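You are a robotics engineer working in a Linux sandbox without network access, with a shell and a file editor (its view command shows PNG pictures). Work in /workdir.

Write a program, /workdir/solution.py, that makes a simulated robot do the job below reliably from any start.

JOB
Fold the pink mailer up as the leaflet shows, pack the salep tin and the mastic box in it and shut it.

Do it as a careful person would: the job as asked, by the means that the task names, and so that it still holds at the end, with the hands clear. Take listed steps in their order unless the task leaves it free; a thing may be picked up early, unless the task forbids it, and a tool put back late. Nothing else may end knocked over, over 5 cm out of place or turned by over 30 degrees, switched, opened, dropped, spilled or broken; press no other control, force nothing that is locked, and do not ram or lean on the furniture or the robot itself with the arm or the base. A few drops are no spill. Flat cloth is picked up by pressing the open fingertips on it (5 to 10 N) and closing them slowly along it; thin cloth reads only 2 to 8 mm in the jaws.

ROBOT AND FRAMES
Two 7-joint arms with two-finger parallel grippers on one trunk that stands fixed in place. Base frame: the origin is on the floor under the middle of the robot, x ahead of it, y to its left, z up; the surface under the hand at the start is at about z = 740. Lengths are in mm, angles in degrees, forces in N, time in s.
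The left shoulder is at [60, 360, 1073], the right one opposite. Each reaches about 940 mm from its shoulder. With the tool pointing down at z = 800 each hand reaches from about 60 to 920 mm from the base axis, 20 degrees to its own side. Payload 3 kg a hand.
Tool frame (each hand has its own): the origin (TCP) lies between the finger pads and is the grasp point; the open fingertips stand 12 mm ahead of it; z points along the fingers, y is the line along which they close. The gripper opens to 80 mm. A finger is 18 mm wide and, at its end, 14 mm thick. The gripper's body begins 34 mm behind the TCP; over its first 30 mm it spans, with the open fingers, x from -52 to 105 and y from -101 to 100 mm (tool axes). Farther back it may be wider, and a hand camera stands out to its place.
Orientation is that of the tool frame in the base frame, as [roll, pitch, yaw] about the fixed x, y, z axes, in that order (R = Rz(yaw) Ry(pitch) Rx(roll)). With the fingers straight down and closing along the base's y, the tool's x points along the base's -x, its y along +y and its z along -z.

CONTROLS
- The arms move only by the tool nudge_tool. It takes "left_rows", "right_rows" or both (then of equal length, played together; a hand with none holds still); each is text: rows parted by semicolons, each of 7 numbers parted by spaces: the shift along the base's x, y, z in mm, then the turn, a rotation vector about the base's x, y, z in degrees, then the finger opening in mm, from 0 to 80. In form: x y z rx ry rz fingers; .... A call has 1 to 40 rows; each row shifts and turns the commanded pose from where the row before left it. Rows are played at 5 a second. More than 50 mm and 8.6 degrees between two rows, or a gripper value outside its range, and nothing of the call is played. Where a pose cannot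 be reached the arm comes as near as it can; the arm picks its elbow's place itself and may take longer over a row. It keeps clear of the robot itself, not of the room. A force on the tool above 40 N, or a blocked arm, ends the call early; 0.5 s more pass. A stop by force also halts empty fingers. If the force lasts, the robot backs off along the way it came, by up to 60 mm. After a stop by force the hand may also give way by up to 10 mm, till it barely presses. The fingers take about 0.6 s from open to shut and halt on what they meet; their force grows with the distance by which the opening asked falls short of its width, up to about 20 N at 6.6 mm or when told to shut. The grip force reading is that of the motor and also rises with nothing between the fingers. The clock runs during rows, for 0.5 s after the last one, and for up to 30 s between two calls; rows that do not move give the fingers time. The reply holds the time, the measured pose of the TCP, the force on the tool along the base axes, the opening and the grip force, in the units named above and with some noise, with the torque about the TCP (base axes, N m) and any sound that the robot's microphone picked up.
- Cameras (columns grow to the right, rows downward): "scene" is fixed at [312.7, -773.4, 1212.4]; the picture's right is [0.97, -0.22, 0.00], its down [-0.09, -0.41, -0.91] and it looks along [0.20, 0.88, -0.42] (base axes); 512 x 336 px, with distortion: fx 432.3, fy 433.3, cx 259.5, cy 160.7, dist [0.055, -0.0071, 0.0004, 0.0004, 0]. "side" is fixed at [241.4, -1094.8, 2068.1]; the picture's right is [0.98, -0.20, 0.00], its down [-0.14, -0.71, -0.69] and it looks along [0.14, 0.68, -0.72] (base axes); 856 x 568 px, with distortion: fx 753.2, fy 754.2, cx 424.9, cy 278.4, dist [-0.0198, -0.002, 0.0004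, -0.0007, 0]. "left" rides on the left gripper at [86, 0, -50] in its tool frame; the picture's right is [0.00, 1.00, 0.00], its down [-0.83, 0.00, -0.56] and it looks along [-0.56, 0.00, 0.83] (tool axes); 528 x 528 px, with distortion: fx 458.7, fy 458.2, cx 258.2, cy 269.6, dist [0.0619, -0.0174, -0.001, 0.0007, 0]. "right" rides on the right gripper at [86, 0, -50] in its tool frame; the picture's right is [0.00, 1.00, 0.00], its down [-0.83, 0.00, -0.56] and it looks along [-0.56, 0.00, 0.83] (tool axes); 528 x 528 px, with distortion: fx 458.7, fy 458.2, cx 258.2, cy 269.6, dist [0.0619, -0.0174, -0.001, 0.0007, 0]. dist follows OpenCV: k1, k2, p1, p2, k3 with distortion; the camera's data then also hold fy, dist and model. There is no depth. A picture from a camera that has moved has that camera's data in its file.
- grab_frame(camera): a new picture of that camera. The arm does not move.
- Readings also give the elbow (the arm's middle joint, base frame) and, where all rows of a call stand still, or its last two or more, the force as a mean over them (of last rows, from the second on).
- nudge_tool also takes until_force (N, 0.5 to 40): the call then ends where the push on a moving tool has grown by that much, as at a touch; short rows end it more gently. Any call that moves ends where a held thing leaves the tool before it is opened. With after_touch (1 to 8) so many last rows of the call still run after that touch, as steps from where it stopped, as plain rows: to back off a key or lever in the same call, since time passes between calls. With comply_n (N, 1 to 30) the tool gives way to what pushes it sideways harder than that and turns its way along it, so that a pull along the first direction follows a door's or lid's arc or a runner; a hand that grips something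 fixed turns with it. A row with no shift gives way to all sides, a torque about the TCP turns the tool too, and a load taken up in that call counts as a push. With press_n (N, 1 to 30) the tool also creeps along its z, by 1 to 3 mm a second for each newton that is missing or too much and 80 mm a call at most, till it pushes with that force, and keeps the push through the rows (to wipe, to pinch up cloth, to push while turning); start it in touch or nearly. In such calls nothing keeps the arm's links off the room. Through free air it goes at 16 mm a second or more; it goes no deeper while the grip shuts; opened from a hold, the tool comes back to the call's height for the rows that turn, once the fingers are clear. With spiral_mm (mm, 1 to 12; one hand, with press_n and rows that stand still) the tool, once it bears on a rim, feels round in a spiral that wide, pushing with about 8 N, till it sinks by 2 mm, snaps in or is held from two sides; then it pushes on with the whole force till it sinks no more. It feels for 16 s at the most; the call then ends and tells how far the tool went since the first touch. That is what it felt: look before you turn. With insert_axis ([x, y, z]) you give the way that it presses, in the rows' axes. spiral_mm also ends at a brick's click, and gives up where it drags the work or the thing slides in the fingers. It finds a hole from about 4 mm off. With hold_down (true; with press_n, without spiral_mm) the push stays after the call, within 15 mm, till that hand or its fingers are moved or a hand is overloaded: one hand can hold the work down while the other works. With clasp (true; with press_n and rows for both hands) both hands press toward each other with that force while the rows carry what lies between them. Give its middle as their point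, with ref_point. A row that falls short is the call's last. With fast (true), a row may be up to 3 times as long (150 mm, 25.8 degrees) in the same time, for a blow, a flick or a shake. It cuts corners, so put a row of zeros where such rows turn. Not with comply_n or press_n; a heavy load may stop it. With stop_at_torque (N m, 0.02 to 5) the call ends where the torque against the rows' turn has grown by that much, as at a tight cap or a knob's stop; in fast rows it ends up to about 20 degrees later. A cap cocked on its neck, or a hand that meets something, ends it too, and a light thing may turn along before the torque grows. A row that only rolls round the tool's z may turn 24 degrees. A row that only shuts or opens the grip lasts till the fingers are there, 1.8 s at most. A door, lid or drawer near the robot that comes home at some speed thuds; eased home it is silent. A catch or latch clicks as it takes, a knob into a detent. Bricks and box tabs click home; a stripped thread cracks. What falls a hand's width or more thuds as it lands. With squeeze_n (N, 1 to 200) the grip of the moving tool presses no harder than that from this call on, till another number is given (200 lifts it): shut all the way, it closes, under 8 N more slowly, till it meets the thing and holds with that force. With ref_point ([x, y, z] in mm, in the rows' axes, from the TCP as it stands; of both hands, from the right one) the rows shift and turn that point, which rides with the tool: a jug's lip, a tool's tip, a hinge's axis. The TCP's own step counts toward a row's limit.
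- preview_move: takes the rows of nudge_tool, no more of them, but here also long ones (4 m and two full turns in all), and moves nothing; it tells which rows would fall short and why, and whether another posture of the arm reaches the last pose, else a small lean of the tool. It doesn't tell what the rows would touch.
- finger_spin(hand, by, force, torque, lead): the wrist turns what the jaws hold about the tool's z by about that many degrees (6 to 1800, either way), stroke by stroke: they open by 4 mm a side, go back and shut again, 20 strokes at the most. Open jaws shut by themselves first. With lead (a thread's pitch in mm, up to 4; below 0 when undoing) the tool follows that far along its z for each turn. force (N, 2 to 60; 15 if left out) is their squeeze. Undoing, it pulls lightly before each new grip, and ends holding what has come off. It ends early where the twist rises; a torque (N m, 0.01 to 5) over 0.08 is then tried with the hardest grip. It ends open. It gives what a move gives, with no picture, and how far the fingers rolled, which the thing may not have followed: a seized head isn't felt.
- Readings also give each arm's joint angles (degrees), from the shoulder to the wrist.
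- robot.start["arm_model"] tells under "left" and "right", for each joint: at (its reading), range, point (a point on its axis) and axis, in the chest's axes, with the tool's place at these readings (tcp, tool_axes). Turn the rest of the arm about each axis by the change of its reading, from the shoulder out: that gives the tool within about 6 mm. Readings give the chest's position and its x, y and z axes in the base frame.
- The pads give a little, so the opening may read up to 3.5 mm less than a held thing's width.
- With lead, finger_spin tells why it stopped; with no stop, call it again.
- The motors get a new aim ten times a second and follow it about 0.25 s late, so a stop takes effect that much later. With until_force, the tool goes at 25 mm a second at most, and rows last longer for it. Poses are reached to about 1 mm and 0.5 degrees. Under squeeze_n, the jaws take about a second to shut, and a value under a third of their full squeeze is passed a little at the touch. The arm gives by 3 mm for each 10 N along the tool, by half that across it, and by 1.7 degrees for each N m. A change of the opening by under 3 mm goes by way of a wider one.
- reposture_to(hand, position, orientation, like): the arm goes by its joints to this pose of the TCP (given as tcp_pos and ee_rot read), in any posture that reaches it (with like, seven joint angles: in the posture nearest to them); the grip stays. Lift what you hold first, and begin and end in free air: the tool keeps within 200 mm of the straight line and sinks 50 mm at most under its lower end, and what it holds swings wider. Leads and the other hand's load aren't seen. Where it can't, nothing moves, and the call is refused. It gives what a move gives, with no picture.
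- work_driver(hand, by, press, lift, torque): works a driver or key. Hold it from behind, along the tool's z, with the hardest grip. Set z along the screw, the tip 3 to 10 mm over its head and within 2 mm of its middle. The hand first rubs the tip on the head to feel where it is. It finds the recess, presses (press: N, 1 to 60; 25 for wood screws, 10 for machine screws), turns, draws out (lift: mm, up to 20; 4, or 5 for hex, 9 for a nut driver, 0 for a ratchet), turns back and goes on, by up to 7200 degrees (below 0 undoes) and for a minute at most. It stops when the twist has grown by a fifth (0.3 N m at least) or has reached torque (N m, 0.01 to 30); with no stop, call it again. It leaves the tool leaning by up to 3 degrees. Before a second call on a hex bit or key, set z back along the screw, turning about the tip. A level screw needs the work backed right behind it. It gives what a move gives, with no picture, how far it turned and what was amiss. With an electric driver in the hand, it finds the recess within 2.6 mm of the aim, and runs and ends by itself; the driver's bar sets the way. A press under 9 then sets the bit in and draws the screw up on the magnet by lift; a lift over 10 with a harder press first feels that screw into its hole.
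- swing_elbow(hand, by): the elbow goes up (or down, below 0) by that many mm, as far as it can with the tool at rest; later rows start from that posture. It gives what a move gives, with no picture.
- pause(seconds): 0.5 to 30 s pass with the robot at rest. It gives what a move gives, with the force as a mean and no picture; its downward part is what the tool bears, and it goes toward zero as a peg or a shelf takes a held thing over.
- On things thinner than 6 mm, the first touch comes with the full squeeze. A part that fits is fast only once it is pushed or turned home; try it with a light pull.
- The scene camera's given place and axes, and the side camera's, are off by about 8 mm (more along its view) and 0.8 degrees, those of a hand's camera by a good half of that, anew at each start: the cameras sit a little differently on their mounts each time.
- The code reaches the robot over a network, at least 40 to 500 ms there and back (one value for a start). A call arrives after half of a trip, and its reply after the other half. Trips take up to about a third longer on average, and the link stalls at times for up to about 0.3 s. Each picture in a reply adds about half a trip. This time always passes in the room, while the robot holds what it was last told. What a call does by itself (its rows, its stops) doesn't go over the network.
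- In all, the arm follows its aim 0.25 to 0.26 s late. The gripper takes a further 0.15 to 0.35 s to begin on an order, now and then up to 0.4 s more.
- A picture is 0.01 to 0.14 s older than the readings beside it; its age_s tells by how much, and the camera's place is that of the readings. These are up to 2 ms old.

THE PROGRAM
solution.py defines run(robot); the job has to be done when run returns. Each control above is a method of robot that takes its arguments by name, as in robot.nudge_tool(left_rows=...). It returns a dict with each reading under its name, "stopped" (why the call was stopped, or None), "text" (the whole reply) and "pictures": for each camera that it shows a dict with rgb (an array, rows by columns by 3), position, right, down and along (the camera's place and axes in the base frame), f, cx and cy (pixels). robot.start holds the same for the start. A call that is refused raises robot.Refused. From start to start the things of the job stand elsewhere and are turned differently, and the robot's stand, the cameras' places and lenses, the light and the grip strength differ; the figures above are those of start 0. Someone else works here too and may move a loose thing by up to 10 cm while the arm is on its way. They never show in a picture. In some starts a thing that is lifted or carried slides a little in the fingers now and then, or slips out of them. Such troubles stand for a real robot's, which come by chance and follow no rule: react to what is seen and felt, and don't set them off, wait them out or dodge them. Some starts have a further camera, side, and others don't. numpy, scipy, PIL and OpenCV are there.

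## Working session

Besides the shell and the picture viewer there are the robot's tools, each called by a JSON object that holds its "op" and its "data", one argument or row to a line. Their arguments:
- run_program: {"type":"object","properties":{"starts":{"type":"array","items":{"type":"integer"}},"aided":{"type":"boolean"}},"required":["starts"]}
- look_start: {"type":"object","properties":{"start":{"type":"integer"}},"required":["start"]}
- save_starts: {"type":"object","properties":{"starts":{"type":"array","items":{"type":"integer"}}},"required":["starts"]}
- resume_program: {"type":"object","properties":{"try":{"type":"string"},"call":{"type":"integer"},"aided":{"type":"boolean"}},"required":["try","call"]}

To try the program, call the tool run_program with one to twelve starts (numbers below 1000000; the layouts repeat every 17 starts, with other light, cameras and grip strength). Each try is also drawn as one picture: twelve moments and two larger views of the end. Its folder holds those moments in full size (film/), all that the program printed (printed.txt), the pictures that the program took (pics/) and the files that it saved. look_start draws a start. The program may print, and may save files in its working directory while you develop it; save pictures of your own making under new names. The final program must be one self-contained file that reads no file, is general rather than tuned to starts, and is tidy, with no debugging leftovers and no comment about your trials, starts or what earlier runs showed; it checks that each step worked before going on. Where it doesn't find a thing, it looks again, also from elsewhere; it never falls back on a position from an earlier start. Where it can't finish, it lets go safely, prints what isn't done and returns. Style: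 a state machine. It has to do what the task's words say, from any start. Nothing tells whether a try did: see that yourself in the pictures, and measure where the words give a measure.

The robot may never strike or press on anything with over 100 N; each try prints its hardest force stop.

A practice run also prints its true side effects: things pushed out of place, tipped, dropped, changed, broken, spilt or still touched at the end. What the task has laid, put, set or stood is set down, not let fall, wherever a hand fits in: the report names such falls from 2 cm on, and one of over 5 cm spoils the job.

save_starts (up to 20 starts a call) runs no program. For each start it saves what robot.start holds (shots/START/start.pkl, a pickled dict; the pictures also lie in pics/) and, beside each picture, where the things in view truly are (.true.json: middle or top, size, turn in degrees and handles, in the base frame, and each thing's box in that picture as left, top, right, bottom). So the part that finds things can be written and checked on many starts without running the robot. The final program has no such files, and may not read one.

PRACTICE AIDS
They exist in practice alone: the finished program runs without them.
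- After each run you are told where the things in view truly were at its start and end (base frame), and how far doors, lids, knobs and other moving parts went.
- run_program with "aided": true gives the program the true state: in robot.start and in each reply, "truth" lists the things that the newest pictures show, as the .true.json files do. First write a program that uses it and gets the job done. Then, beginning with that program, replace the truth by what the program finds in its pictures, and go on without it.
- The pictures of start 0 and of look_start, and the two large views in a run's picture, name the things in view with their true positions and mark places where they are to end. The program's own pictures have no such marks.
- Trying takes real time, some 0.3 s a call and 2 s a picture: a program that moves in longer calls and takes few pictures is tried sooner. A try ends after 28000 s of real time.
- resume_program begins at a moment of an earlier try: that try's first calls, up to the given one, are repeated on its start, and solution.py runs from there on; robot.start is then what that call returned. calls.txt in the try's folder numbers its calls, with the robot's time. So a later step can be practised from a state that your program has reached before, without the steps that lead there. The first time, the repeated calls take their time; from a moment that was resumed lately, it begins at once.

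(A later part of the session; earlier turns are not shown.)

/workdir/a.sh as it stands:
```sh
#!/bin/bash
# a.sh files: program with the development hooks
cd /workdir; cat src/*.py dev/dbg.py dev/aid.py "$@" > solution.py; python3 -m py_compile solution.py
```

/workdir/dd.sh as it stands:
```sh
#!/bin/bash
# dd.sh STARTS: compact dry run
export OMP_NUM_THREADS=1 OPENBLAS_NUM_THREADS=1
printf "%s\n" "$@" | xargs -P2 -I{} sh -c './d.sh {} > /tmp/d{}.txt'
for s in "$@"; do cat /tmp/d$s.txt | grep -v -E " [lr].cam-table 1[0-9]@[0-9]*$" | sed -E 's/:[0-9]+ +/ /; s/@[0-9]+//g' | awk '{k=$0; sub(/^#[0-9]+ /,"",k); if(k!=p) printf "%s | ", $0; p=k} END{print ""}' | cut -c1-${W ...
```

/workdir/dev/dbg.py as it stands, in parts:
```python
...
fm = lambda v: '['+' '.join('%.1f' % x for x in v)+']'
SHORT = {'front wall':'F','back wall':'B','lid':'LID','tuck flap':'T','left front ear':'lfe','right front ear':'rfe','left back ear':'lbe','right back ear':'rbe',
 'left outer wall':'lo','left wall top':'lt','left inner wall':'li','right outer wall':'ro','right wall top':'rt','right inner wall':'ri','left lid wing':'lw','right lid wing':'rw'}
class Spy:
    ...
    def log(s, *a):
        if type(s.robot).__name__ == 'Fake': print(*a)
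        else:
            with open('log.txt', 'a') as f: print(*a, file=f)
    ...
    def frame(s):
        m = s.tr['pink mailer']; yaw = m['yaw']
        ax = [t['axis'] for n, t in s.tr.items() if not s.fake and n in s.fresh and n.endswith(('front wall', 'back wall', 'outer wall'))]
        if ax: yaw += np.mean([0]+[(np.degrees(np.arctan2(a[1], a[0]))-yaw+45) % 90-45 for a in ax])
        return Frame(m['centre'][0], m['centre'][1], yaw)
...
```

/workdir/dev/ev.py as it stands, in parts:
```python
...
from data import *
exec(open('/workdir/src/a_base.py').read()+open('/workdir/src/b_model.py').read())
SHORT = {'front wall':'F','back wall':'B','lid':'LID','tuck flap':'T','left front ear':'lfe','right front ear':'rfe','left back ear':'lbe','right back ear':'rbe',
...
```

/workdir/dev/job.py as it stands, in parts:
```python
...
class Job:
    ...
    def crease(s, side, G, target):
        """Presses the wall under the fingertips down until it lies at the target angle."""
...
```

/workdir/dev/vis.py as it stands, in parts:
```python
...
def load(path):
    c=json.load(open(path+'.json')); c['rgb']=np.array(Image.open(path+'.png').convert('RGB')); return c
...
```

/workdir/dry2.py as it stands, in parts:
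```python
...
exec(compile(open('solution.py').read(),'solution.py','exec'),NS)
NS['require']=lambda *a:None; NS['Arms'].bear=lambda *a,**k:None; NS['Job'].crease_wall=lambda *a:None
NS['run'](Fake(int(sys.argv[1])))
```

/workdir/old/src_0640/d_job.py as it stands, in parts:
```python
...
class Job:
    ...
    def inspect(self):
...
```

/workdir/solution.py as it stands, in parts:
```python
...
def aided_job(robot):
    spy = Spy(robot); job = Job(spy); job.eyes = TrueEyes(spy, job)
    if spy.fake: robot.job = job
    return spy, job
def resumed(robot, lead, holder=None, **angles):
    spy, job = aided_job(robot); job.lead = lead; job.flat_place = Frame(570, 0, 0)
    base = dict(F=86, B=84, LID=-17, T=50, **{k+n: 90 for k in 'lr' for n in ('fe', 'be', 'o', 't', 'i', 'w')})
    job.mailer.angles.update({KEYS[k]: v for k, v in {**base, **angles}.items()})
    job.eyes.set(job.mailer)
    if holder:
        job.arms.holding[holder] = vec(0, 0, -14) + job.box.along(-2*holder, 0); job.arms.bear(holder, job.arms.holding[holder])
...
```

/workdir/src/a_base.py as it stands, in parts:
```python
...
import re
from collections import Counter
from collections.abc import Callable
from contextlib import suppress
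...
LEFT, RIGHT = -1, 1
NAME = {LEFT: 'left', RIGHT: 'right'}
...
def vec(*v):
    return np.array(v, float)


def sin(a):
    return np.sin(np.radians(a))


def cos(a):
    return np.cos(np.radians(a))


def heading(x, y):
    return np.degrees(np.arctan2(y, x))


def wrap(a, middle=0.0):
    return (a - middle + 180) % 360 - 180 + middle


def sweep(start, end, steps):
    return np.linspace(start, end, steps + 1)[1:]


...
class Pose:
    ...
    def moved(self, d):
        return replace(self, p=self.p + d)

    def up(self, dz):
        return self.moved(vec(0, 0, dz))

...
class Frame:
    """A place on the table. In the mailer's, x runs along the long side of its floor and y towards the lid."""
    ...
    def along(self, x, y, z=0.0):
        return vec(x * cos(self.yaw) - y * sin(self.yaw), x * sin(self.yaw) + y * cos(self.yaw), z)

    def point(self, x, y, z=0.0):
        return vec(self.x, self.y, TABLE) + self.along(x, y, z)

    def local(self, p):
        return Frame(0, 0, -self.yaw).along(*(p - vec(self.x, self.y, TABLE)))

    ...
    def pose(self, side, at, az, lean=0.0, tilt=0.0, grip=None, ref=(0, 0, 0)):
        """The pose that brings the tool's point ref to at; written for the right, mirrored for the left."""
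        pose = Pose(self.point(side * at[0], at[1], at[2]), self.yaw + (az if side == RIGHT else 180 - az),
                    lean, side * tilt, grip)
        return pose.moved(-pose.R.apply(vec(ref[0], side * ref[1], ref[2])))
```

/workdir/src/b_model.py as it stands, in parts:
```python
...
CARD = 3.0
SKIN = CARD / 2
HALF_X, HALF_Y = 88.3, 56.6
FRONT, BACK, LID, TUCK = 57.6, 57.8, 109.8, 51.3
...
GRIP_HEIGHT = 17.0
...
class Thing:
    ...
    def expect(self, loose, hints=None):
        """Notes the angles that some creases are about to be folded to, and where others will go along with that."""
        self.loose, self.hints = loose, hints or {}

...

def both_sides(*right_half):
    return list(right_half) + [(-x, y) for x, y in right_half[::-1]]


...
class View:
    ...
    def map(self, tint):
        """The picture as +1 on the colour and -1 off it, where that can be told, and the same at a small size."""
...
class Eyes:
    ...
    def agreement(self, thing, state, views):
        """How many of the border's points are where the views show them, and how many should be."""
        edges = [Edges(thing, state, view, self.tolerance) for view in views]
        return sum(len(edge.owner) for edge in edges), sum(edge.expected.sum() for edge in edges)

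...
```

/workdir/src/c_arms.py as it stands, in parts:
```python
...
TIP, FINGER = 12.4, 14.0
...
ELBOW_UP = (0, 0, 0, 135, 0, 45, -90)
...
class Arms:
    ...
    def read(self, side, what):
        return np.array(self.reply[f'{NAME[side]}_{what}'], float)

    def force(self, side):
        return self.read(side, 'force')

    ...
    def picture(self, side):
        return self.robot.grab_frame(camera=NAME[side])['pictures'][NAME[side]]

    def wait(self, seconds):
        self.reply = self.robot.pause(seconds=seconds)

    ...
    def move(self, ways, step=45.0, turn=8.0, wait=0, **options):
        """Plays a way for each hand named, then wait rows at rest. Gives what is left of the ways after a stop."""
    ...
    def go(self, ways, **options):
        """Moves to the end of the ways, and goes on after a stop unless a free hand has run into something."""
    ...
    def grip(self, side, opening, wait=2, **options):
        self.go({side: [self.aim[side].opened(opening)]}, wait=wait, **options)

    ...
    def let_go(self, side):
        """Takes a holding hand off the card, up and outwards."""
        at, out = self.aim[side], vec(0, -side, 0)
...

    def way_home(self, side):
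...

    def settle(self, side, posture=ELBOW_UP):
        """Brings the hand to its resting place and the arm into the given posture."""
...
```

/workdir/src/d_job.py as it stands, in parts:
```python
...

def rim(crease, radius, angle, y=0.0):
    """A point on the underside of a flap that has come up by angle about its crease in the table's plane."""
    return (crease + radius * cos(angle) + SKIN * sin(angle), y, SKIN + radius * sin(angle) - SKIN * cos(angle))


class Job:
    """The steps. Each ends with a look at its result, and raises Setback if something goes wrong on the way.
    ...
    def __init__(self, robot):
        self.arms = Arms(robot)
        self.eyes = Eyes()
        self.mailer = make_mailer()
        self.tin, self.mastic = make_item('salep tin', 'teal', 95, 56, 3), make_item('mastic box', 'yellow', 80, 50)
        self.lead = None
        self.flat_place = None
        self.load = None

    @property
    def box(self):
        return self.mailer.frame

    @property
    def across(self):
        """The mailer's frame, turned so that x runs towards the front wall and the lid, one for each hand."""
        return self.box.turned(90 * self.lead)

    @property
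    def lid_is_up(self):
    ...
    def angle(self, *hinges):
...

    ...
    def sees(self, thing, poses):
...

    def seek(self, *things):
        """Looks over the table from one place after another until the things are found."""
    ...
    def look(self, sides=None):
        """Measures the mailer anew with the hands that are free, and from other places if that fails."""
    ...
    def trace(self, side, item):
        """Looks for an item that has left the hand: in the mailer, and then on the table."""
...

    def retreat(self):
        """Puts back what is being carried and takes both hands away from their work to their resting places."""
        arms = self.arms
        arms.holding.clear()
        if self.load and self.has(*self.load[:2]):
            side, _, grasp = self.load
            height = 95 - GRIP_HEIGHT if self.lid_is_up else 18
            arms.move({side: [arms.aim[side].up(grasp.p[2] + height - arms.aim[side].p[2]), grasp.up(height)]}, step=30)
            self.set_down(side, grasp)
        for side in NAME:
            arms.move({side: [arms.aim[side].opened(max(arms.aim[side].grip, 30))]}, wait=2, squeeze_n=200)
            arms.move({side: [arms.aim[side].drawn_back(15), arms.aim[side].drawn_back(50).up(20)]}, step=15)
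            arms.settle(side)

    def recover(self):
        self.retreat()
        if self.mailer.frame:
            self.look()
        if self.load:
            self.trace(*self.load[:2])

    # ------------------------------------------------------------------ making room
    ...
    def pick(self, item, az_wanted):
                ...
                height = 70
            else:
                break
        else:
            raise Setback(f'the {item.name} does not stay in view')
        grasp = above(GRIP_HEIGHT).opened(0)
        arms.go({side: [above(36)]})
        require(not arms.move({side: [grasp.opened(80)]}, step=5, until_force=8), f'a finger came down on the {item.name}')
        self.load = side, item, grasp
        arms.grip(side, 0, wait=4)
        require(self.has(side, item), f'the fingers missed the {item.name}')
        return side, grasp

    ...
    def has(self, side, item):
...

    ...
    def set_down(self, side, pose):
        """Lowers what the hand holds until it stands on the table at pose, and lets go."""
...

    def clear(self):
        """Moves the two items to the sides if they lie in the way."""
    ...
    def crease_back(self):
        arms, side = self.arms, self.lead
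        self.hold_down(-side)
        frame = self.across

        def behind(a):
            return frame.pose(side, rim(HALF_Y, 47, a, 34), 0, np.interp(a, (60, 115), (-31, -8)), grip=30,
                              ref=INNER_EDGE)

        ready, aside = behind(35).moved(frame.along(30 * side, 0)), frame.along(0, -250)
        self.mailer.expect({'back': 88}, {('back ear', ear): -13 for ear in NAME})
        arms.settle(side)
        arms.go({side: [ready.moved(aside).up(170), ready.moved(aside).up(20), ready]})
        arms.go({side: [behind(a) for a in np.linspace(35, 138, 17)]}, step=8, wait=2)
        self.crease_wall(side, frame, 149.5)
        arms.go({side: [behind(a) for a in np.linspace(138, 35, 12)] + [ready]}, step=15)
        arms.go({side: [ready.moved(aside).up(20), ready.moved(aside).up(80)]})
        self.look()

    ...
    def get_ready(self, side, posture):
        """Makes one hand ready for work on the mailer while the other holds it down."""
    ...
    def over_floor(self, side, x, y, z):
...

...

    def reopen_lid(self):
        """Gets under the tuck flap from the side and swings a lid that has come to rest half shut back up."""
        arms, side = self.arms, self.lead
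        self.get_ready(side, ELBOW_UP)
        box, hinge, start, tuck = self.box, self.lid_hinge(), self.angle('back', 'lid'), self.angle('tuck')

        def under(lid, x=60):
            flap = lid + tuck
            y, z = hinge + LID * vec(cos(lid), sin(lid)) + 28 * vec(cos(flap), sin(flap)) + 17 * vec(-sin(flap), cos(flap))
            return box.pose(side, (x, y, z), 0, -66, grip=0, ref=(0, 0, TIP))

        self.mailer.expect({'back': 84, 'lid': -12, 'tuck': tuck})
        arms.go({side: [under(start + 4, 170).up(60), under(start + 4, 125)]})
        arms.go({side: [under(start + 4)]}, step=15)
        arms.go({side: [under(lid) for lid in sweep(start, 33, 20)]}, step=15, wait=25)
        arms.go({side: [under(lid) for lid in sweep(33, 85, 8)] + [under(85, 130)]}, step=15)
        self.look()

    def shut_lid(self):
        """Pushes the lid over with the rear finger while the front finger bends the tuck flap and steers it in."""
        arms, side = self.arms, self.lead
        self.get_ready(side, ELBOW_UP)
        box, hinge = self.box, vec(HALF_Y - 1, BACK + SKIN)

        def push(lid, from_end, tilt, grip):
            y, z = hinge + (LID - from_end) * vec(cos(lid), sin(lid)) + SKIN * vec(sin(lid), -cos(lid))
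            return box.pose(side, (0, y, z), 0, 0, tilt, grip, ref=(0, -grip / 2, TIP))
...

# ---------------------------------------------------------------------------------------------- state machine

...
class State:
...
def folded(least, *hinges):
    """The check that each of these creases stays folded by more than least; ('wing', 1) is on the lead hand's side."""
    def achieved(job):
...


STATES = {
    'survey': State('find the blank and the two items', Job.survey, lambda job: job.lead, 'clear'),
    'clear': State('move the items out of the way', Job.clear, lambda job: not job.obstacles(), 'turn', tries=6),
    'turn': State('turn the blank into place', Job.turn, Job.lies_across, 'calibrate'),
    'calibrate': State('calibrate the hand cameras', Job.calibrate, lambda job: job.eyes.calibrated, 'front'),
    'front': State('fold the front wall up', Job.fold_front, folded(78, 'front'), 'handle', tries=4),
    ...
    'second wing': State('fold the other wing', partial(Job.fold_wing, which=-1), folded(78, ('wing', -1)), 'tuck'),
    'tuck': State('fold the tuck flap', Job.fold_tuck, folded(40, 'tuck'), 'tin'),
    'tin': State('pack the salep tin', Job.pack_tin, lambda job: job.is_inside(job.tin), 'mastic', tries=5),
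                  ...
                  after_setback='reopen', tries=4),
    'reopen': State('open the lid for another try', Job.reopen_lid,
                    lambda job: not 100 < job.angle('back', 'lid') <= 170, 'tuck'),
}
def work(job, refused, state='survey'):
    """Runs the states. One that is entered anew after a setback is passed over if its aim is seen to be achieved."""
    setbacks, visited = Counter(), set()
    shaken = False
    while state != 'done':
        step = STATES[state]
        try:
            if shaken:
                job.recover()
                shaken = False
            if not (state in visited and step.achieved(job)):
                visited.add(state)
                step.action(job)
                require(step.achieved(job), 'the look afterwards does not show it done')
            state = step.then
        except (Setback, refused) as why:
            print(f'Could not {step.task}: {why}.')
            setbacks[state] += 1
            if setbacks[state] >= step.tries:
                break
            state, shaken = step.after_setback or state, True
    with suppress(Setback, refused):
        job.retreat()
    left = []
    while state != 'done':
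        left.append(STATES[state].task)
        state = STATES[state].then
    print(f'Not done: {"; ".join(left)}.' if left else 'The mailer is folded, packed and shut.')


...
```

```bash
cd /workdir; cat > dev/sub.py <<'E'
def sub(path, pairs):
    s=open(path).read()
    for a,b in pairs:
        assert s.count(a)==1,(s.count(a),a)
        s=s.replace(a,b)
    open(path,'w').write(s)
E
python3 - <<'E'
exec(open('/workdir/dev/sub.py').read())
sub('src/d_job.py',[
("""        self.load = None
        if self.lid_is_up:
            self.arms.go({hand: self.arms.way_home(hand) for hand in NAME})
            for x in (0, 60):
                inside = self.box.pose(side, (x, 13, 280), -90, 15)
                self.arms.go({side: [self.box.pose(side, (200, 0, 280), -90)]})
                seen = self.sees(item, {side: inside})
                self.arms.go({side: [self.box.pose(side, (200, 0, 280), -90)]})
                if seen:
                    return
        self.seek(item)
""","""        item.floor, seen = CARD, False
        if self.lid_is_up:
            self.arms.settle(-side)
            seen = any(self.sees(item, {side: self.box.pose(side, (x, 13, 280), -90, 15)}) for x in (0, 60))
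            self.arms.settle(side)
        if not seen:
            self.seek(item)
        self.load = None
"""),
("""    def retreat(self):
        \"\"\"Puts back what is being carried and takes both hands away from their work to their resting places.\"\"\"
        arms = self.arms
        arms.holding.clear()
        if self.load and self.has(*self.load[:2]):
            side, _, grasp = self.load
            height = 95 - GRIP_HEIGHT if self.lid_is_up else 18
            arms.move({side: [arms.aim[side].up(grasp.p[2] + height - arms.aim[side].p[2]), grasp.up(height)]}, step=30)
            self.set_down(side, grasp)
""","""    def put_back(self, side, grasp):
        x, y, _ = self.box.local(self.arms.aim[side].p)
        if self.lid_is_up and side * x < 200:
            way = ((side * x, y, 95), (side * x, -27, 95), (215, -30, 95), (215, -30, 36))
            self.arms.go({side: [self.over_floor(side, *at) for at in way]}, step=30)
        self.arms.go({side: [grasp.up(18)]}, step=30)
        self.set_down(side, grasp)

    def retreat(self):
        \"\"\"Puts back what is being carried and takes both hands away from their work to their resting places.\"\"\"
        arms = self.arms
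        arms.holding.clear()
        if self.load and self.has(self.load.side, self.load.item):
            self.put_back(self.load.side, self.load.grasp)
"""),
("            self.trace(*self.load[:2])\n","            self.trace(self.load.side, self.load.item)\n"),
("        self.load = side, item, grasp\n","        self.load = Load(side, item, grasp)\n"),
("def rim(crease,","Load = namedtuple('Load', 'side item grasp')\n\n\ndef rim(crease,"),
("""        arms, side = self.arms, self.lead
        self.get_ready(side, ELBOW_UP)
        box, hinge, start, tuck =""","""        arms, side = self.arms, self.lead
        if not self.lid_hangs():
            return
        self.get_ready(side, ELBOW_UP)
        box, hinge, start, tuck ="""),
("""    def reopen_lid(self):""","""    def lid_hangs(self):
        \"\"\"Whether the lid has come to rest half shut, with the tuck flap outside.\"\"\"
        return 100 < self.angle('back', 'lid') < 152

    def reopen_lid(self):"""),
("swings a lid that has come to rest half shut back up.","swings a hanging lid back up."),
("""    'reopen': State('open the lid for another try', Job.reopen_lid,
                    lambda job: not 100 < job.angle('back', 'lid') <= 170, 'tuck'),""",
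"""    'reopen': State('open the lid for another try', Job.reopen_lid, lambda job: not job.lid_hangs(), 'tuck'),"""),
("folded(40, 'tuck')","folded(35, 'tuck')"),
("""        left.append(STATES[state].task)
        state""","""        if not (state in visited and STATES[state].achieved(job)):
            left.append(STATES[state].task)
        state"""),
])
s=open('src/d_job.py').read()
a=s.index("    def shut_lid(self):"); b=s.index("# ---------------------------------------------------------------------------------------------- state machine")
s=s[:a]+'''    def on_lid(self, lid, from_end, tilt, grip):
        """The lead hand with its rear fingertip on the lid, from_end before the tuck flap's crease."""
        y, z = vec(HALF_Y - 1, BACK + SKIN) + (LID - from_end) * vec(cos(lid), sin(lid)) + SKIN * vec(sin(lid), -cos(lid))
        return self.box.pose(self.lead, (0, y, z), 0, 0, tilt, grip, ref=(0, -grip / 2, TIP))

    def steer_lid(self):
        """Pushes the lid over with the rear finger while the front finger bends the tuck flap and steers it in."""
        arms, side, box, push = self.arms, self.lead, self.box, self.on_lid

        def cradle(lid, tuck, on_tuck, grip):
            """What puts the front fingertip on the tuck flap, on_tuck from its crease."""
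            under = on_tuck * sin(tuck) - SKIN * cos(tuck) + SKIN
            behind = np.sqrt(grip ** 2 - under ** 2)
            from_end = behind - on_tuck * cos(tuck) - SKIN * sin(tuck)
            return lid, from_end, lid - 180 + heading(behind, under), grip

        def through(*marks, steps):
            return [np.array([np.interp(k, range(len(marks)), column) for column in zip(*marks)])
                    for k in sweep(0, len(marks) - 1, steps)]

        start, tuck = self.angle('back', 'lid') - 10, self.angle('tuck')
        ready = push(start, 15, -28, 80)
        arms.go({side: [ready.up(70).moved(box.along(120 * side, -40)), ready.up(60).moved(box.along(0, 5)), ready]},
                step=25, wait=1)
        arms.go({side: [push(*mark, 80) for mark in through((start, 15, -28), (90, 22, -28), (132, 36, -26), steps=18)]},
                step=8, wait=1)
        for mark in through((132, tuck - 6, 43, 76), (136, 114, 41, 55), steps=6):
            arms.go({side: [push(*cradle(*mark))]}, step=4, wait=1)
        for a, b in (((136, 114, 41), (149, 116, 39)), ((149, 116, 39), (158, 114, 29)), ((158, 114, 29), (166, 106, 15))):
            arms.go({side: [push(*cradle(*mark, 55)) for mark in through(a, b, steps=5)]}, step=4, wait=1)
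        arms.go({side: [push(*mark, 55) for mark in through(cradle(166, 106, 15, 55)[:3], (168, 45, -20), (170, 28, -20), steps=10)]},
                step=4, wait=1)

    def shut_lid(self):
        arms, side = self.arms, self.lead
        self.get_ready(side, ELBOW_UP)
        self.mailer.expect({'back': 90, 'lid': 91, 'tuck': 88})
        if self.angle('back', 'lid') < 152:
            self.steer_lid()
        else:
            arms.go({side: [self.on_lid(150, 28, -20, 55).up(z) for z in (60, 0)]})
        for lid in range(172, 192, 2):
            arms.go({side: [self.on_lid(lid, 28, -15, 55)]}, step=4, wait=3)
            if arms.force(side)[2] > (9 if lid > 177 else 6):
                break
        arms.wait(8)
        arms.go({side: [arms.aim[side].up(8), arms.aim[side].up(25)]}, step=3, wait=3)
        arms.go({side: [arms.aim[side].up(60)]})
        arms.let_go(-side)
        arms.wait(8)
        self.look()


'''+s[b:]
open('src/d_job.py','w').write(s)
sub('src/a_base.py',[("from collections import Counter\n","from collections import Counter, namedtuple\n")])
E
cat > dev/aid.py <<'E'
# ---- development only: eyes that log what they find beside the truth, and a stand-in for dry runs
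import pickle
KEYS = {'F': 'front', 'B': 'back', 'LID': 'lid', 'T': 'tuck'}
for _k, _s in (('l', LEFT), ('r', RIGHT)):
    KEYS.update({_k+'fe': ('front ear', _s), _k+'be': ('back ear', _s), _k+'o': ('outer', _s), _k+'t': ('top', _s), _k+'i': ('inner', _s), _k+'w': ('wing', _s)})
class LoggedEyes(Eyes):
    def __init__(s, spy, job): super().__init__(); s.spy = spy; s.job = job; s.q = None
    def view(s, side, picture, hands):
        v = super().view(side, picture, hands); P = lambda h: (h.p, h.az, h.lean, h.tilt)
        v.rec = dict(side=side, picture={k: w for k, w in picture.items() if k != 'rgb'}, pose=P(hands[side]), other=P(hands[-side]), truth=[s.spy.tr[n] for n in s.spy.fresh], call=s.spy.n,
                     reply={k: w for k, w in s.job.arms.reply.items() if k.startswith(('left_', 'right_'))})
        return v
    def accept(s, thing, state, views, least):
        s.q = s.agreement(thing, state, views); return super().accept(thing, state, views, least)
    def logged(s, kind, thing, views):
        f = thing.frame; s.q = None
        fn = [q.function for q in inspect.stack(0)[2:] if q.function not in ('<listcomp>', '<genexpr>', 'look', '<lambda>', 'sees')][0]
        with open('looks.pkl', 'ab') as o:
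            pickle.dump(dict(kind=kind, step=fn, thing=thing.name, frame=f and (f.x, f.y, f.yaw), floor=thing.floor, angles=dict(thing.angles), loose=thing.loose, hints=thing.hints, truth=dict(s.spy.tr),
                             offsets=dict(s.offsets), calibrated=s.calibrated, views=[v.rec for v in views]), o)
        t0 = time.process_time(); ok = getattr(Eyes, kind)(s, thing, views)
        T = {t['name']: t for v in views for t in v.rec['truth']}; out = 'EYES %s %s %s %s %s %.1fs' % (fn, kind, thing.name[:6], ok, s.q and '%d/%d' % s.q, time.process_time()-t0)
        m = T.get(thing.name)
        if m and thing.frame:
            yaw = m['yaw']; ax = [t['axis'] for n, t in T.items() if thing.angles and n.endswith(('front wall', 'back wall', 'outer wall'))]
            yaw += np.mean([0]+[(np.degrees(np.arctan2(a[1], a[0]))-yaw+45) % 90-45 for a in ax])
            d = Frame(*m['centre'][:2], yaw).local(thing.frame.point(0, 0)); out += ' d %.1f %.1f %.1f |' % (d[0], d[1], (thing.frame.yaw-yaw+90) % 180-90)
            if thing.angles: out += ' '.join('%s %.0f/%.0f' % (k, thing.angles[KEYS[k]], T['pink mailer '+n]['now']) for n, k in SHORT.items() if 'pink mailer '+n in T and abs(thing.angles[KEYS[k]]-T['pink mailer '+n]['now']) > 2.5)
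            elif s.job.mailer.frame: out += ' in box %s %.0f tilt %s' % (fm(s.job.box.local(np.array(m['centre']))), wrap(m['yaw']-s.job.box.yaw), m.get('tilt'))
        s.spy.log(out); return ok
    def find(s, thing, views): return s.logged('find', thing, views)
    def follow(s, thing, views): return s.logged('follow', thing, views)
    def calibrate(s, thing, views): return s.logged('calibrate', thing, views)
class TrueEyes:
    calibrated = False
    def __init__(s, spy, job): s.spy = spy; s.job = job
    def view(s, *a): pass
    def find(s, thing, views):
        t = s.spy.tr[thing.name]; thing.frame = thing.frame or Frame(t['centre'][0], t['centre'][1], t['yaw'])
        thing.angles.update(thing.hints); thing.angles.update(thing.loose); thing.loose = {}; thing.hints = {}
        return True
    follow = find
    def calibrate(s, thing, views): s.calibrated = True
def layout(robot):
    places = [(422,156),(657,-51),(635,32),(558,-9),(564,6),(547,-9),(534,-22),(586,116),(636,-12),(505,-98),(575,128),(477,75),(462,-149),(570,213),(600,-2),(599,77),(585,81)]
    m = [t for t in robot.start['truth'] if t['name'] == 'pink mailer'][0]
    return int(np.linalg.norm(np.array(places)-m['centre'][:2], axis=1).argmin())
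def aided_job(robot):
    spy = Spy(robot); job = Job(spy); job.eyes = (TrueEyes if spy.fake else LoggedEyes)(spy, job)
    if spy.fake: robot.job = job
    else:
        def both(*a): spy.log('PRINT', *a); __builtins__['print'](*a) if isinstance(__builtins__, dict) else __builtins__.print(*a)
        Spy.log = lambda s, *a: open('log.txt', 'a').write(' '.join(map(str, a))+'\n')
        globals()['say'] = both
    return spy, job
E
python3 - <<'E'
s=open('/workdir/dev/aid.py').read()
s=s[:s.index("    else:\n        def both")]+'''    return spy, job
_Setback = Setback
class Setback(_Setback):
    def __init__(s, why):
        super().__init__(why)
        with open('log.txt', 'a') as f: print('SETBACK', why, file=f)
'''
open('/workdir/dev/aid.py','w').write(s)
E
cat > dev/y3.py <<'E'
def run(robot):
    spy, job = aided_job(robot); n = layout(robot)
    if n in (1, 9):
        latch, count = job.latch, [0]
        def faulty(side):
            count[0] += 1
            if count[0] != (2 if n == 1 else 1): return latch(side)
            a = job.arms; a.grip(side, 70); a.go({side: [a.aim[side].up(80)]})
            if spy.fake: job.mailer.loose = {('outer', side): 51, ('top', side): 37, ('inner', side): 69}
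        job.latch = faulty
    if spy.fake:
        shut, tries = job.steer_lid, [0]
        def steer():
            shut(); tries[0] += 1
            if tries[0] == 1: job.mailer.loose = {'back': 85, 'lid': 58, 'tuck': 40}
        job.steer_lid = steer
    work(job, robot.Refused)
E
sed -i "s/^NS\['require'\]=lambda \*a:None;/_rq=NS['require']; NS['require']=lambda c,m:_rq(c,m) if 'look afterwards' in m else None;/" dry2.py
./a.sh dev/y3.py; time W=5000 ./dd.sh 1 9
```

```text
== 1 | #110 crease_back r.fast 26 | #111 crease_back r.l7-LID -8; r.l7-T -22; r.slab-lw -2 | #112 crease_back r.l7-LID -9; r.l7-T -27; r.slab-lw -4 | #113 crease_back r.fast 26 | #120 fold_back_ear r.slab-F 3 | #122 fold_back_ear r.slab-F 4 | #147 fold_back_ear l.slab-F 3 | #149 fold_back_ear l.slab-F 4 | #179 roll_in l.slab-lfe 5 | #211 roll_in r.slab-rfe 5 | #212 faulty r.slab-rfe 5 | Could not fold the other side wall: the look afterwards does not show it done. | #242 roll_in r.slab-ri 1; r.slab-rfe 5 | #243 latch r.slab-ri 3 | #244 latch r.slab-ri 0 | #245 latch r.slab-ri 1 | #246 latch r.slab-ri 3 | #247 latch r.slab-ri 1 | #297 fold_tuck l.slab-T -15 | #299 fold_tuck l.slab-T -7 | #323 stow l.slab-lo 3; l.slab-lt 3; l.slab-li 3; l.slab-ro 4; l.slab-rt 3; l.slab-ri 3 | #326 pack_tin l.slab-ro 2; l.slab-rt 2; l.slab-ri 2 | #327 pack_tin l.slab-lt 2; l.slab-li 2; l.slab-ro 2; l.slab-rt 2; l.slab-ri 2; l.slab-lo 2 | #342 pick r.j6=11 | #343 pick r.j6=9 | #345 carry r.j6=9 | Could not shut the lid: the look afterwards does not show it done. | The mailer is folded, packed and shut. | 
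== 9 | #7 views_from l.j6=10 | #9 pick l.j6=4 | #10 pick l.j6=0 | #12 carry l.j6=1 | #60 push_over r.j6=9 | #62 push_over r.j6=8 | #63 push_over r.j6=9 | #100 hold r.j6=9 | #111 crease_back l.l7-LID -8; l.l7-T -22; l.slab-rw -2 | #112 crease_back l.l7-LID -9; l.l7-T -27; l.slab-rw -4 | #120 fold_back_ear l.slab-F 3 | #122 fold_back_ear l.slab-F 4 | #132 let_go r.j6=10 | #147 fold_back_ear r.slab-F 3 | #149 fold_back_ear r.slab-F 4 | #179 roll_in r.slab-rfe 5 | #180 faulty r.slab-rfe 5 | Could not fold the first side wall: the look afterwards does not show it done. | #210 roll_in r.slab-ri 1; r.slab-rfe 5 | #211 latch r.slab-ri 3 | #212 latch r.slab-ri 0 | #213 latch r.slab-ri 1 | #214 latch r.slab-ri 3 | #215 latch r.slab-ri 1 | #242 roll_in l.slab-lfe 5 | #297 fold_tuck r.slab-T -15 | #299 fold_tuck r.slab-T -7 | #317 carry l.j6=10 | #321 carry l.j6=11 | #323 stow l.slab-lo 3; l.slab-lt 3; l.slab-li 3; l.slab-ro 4; l.slab-rt 3; l.slab-ri 3 | #326 pack_tin l.slab-ro 2; l.slab-rt 2; l.slab-ri 2 | #327 pack_tin l.slab-lt 2; l.slab-li 2; l.slab-ro 2; l.slab-rt 2; l.slab-ri 2; l.slab-lo 2 | #340 views_from r.j4=170; r.j6=8 | #342 pick r.j6=0 | #344 pick r.j6=-4 | #345 carry r.j6=0 | Could not shut the lid: the look afterwards does not show it done. | The mailer is folded, packed and shut. | 
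real	4m5.731s
user	8m0.009s
sys	0m0.377s
```

```bash
cd /workdir; rm -f log.txt
```

```text
(no output)
```

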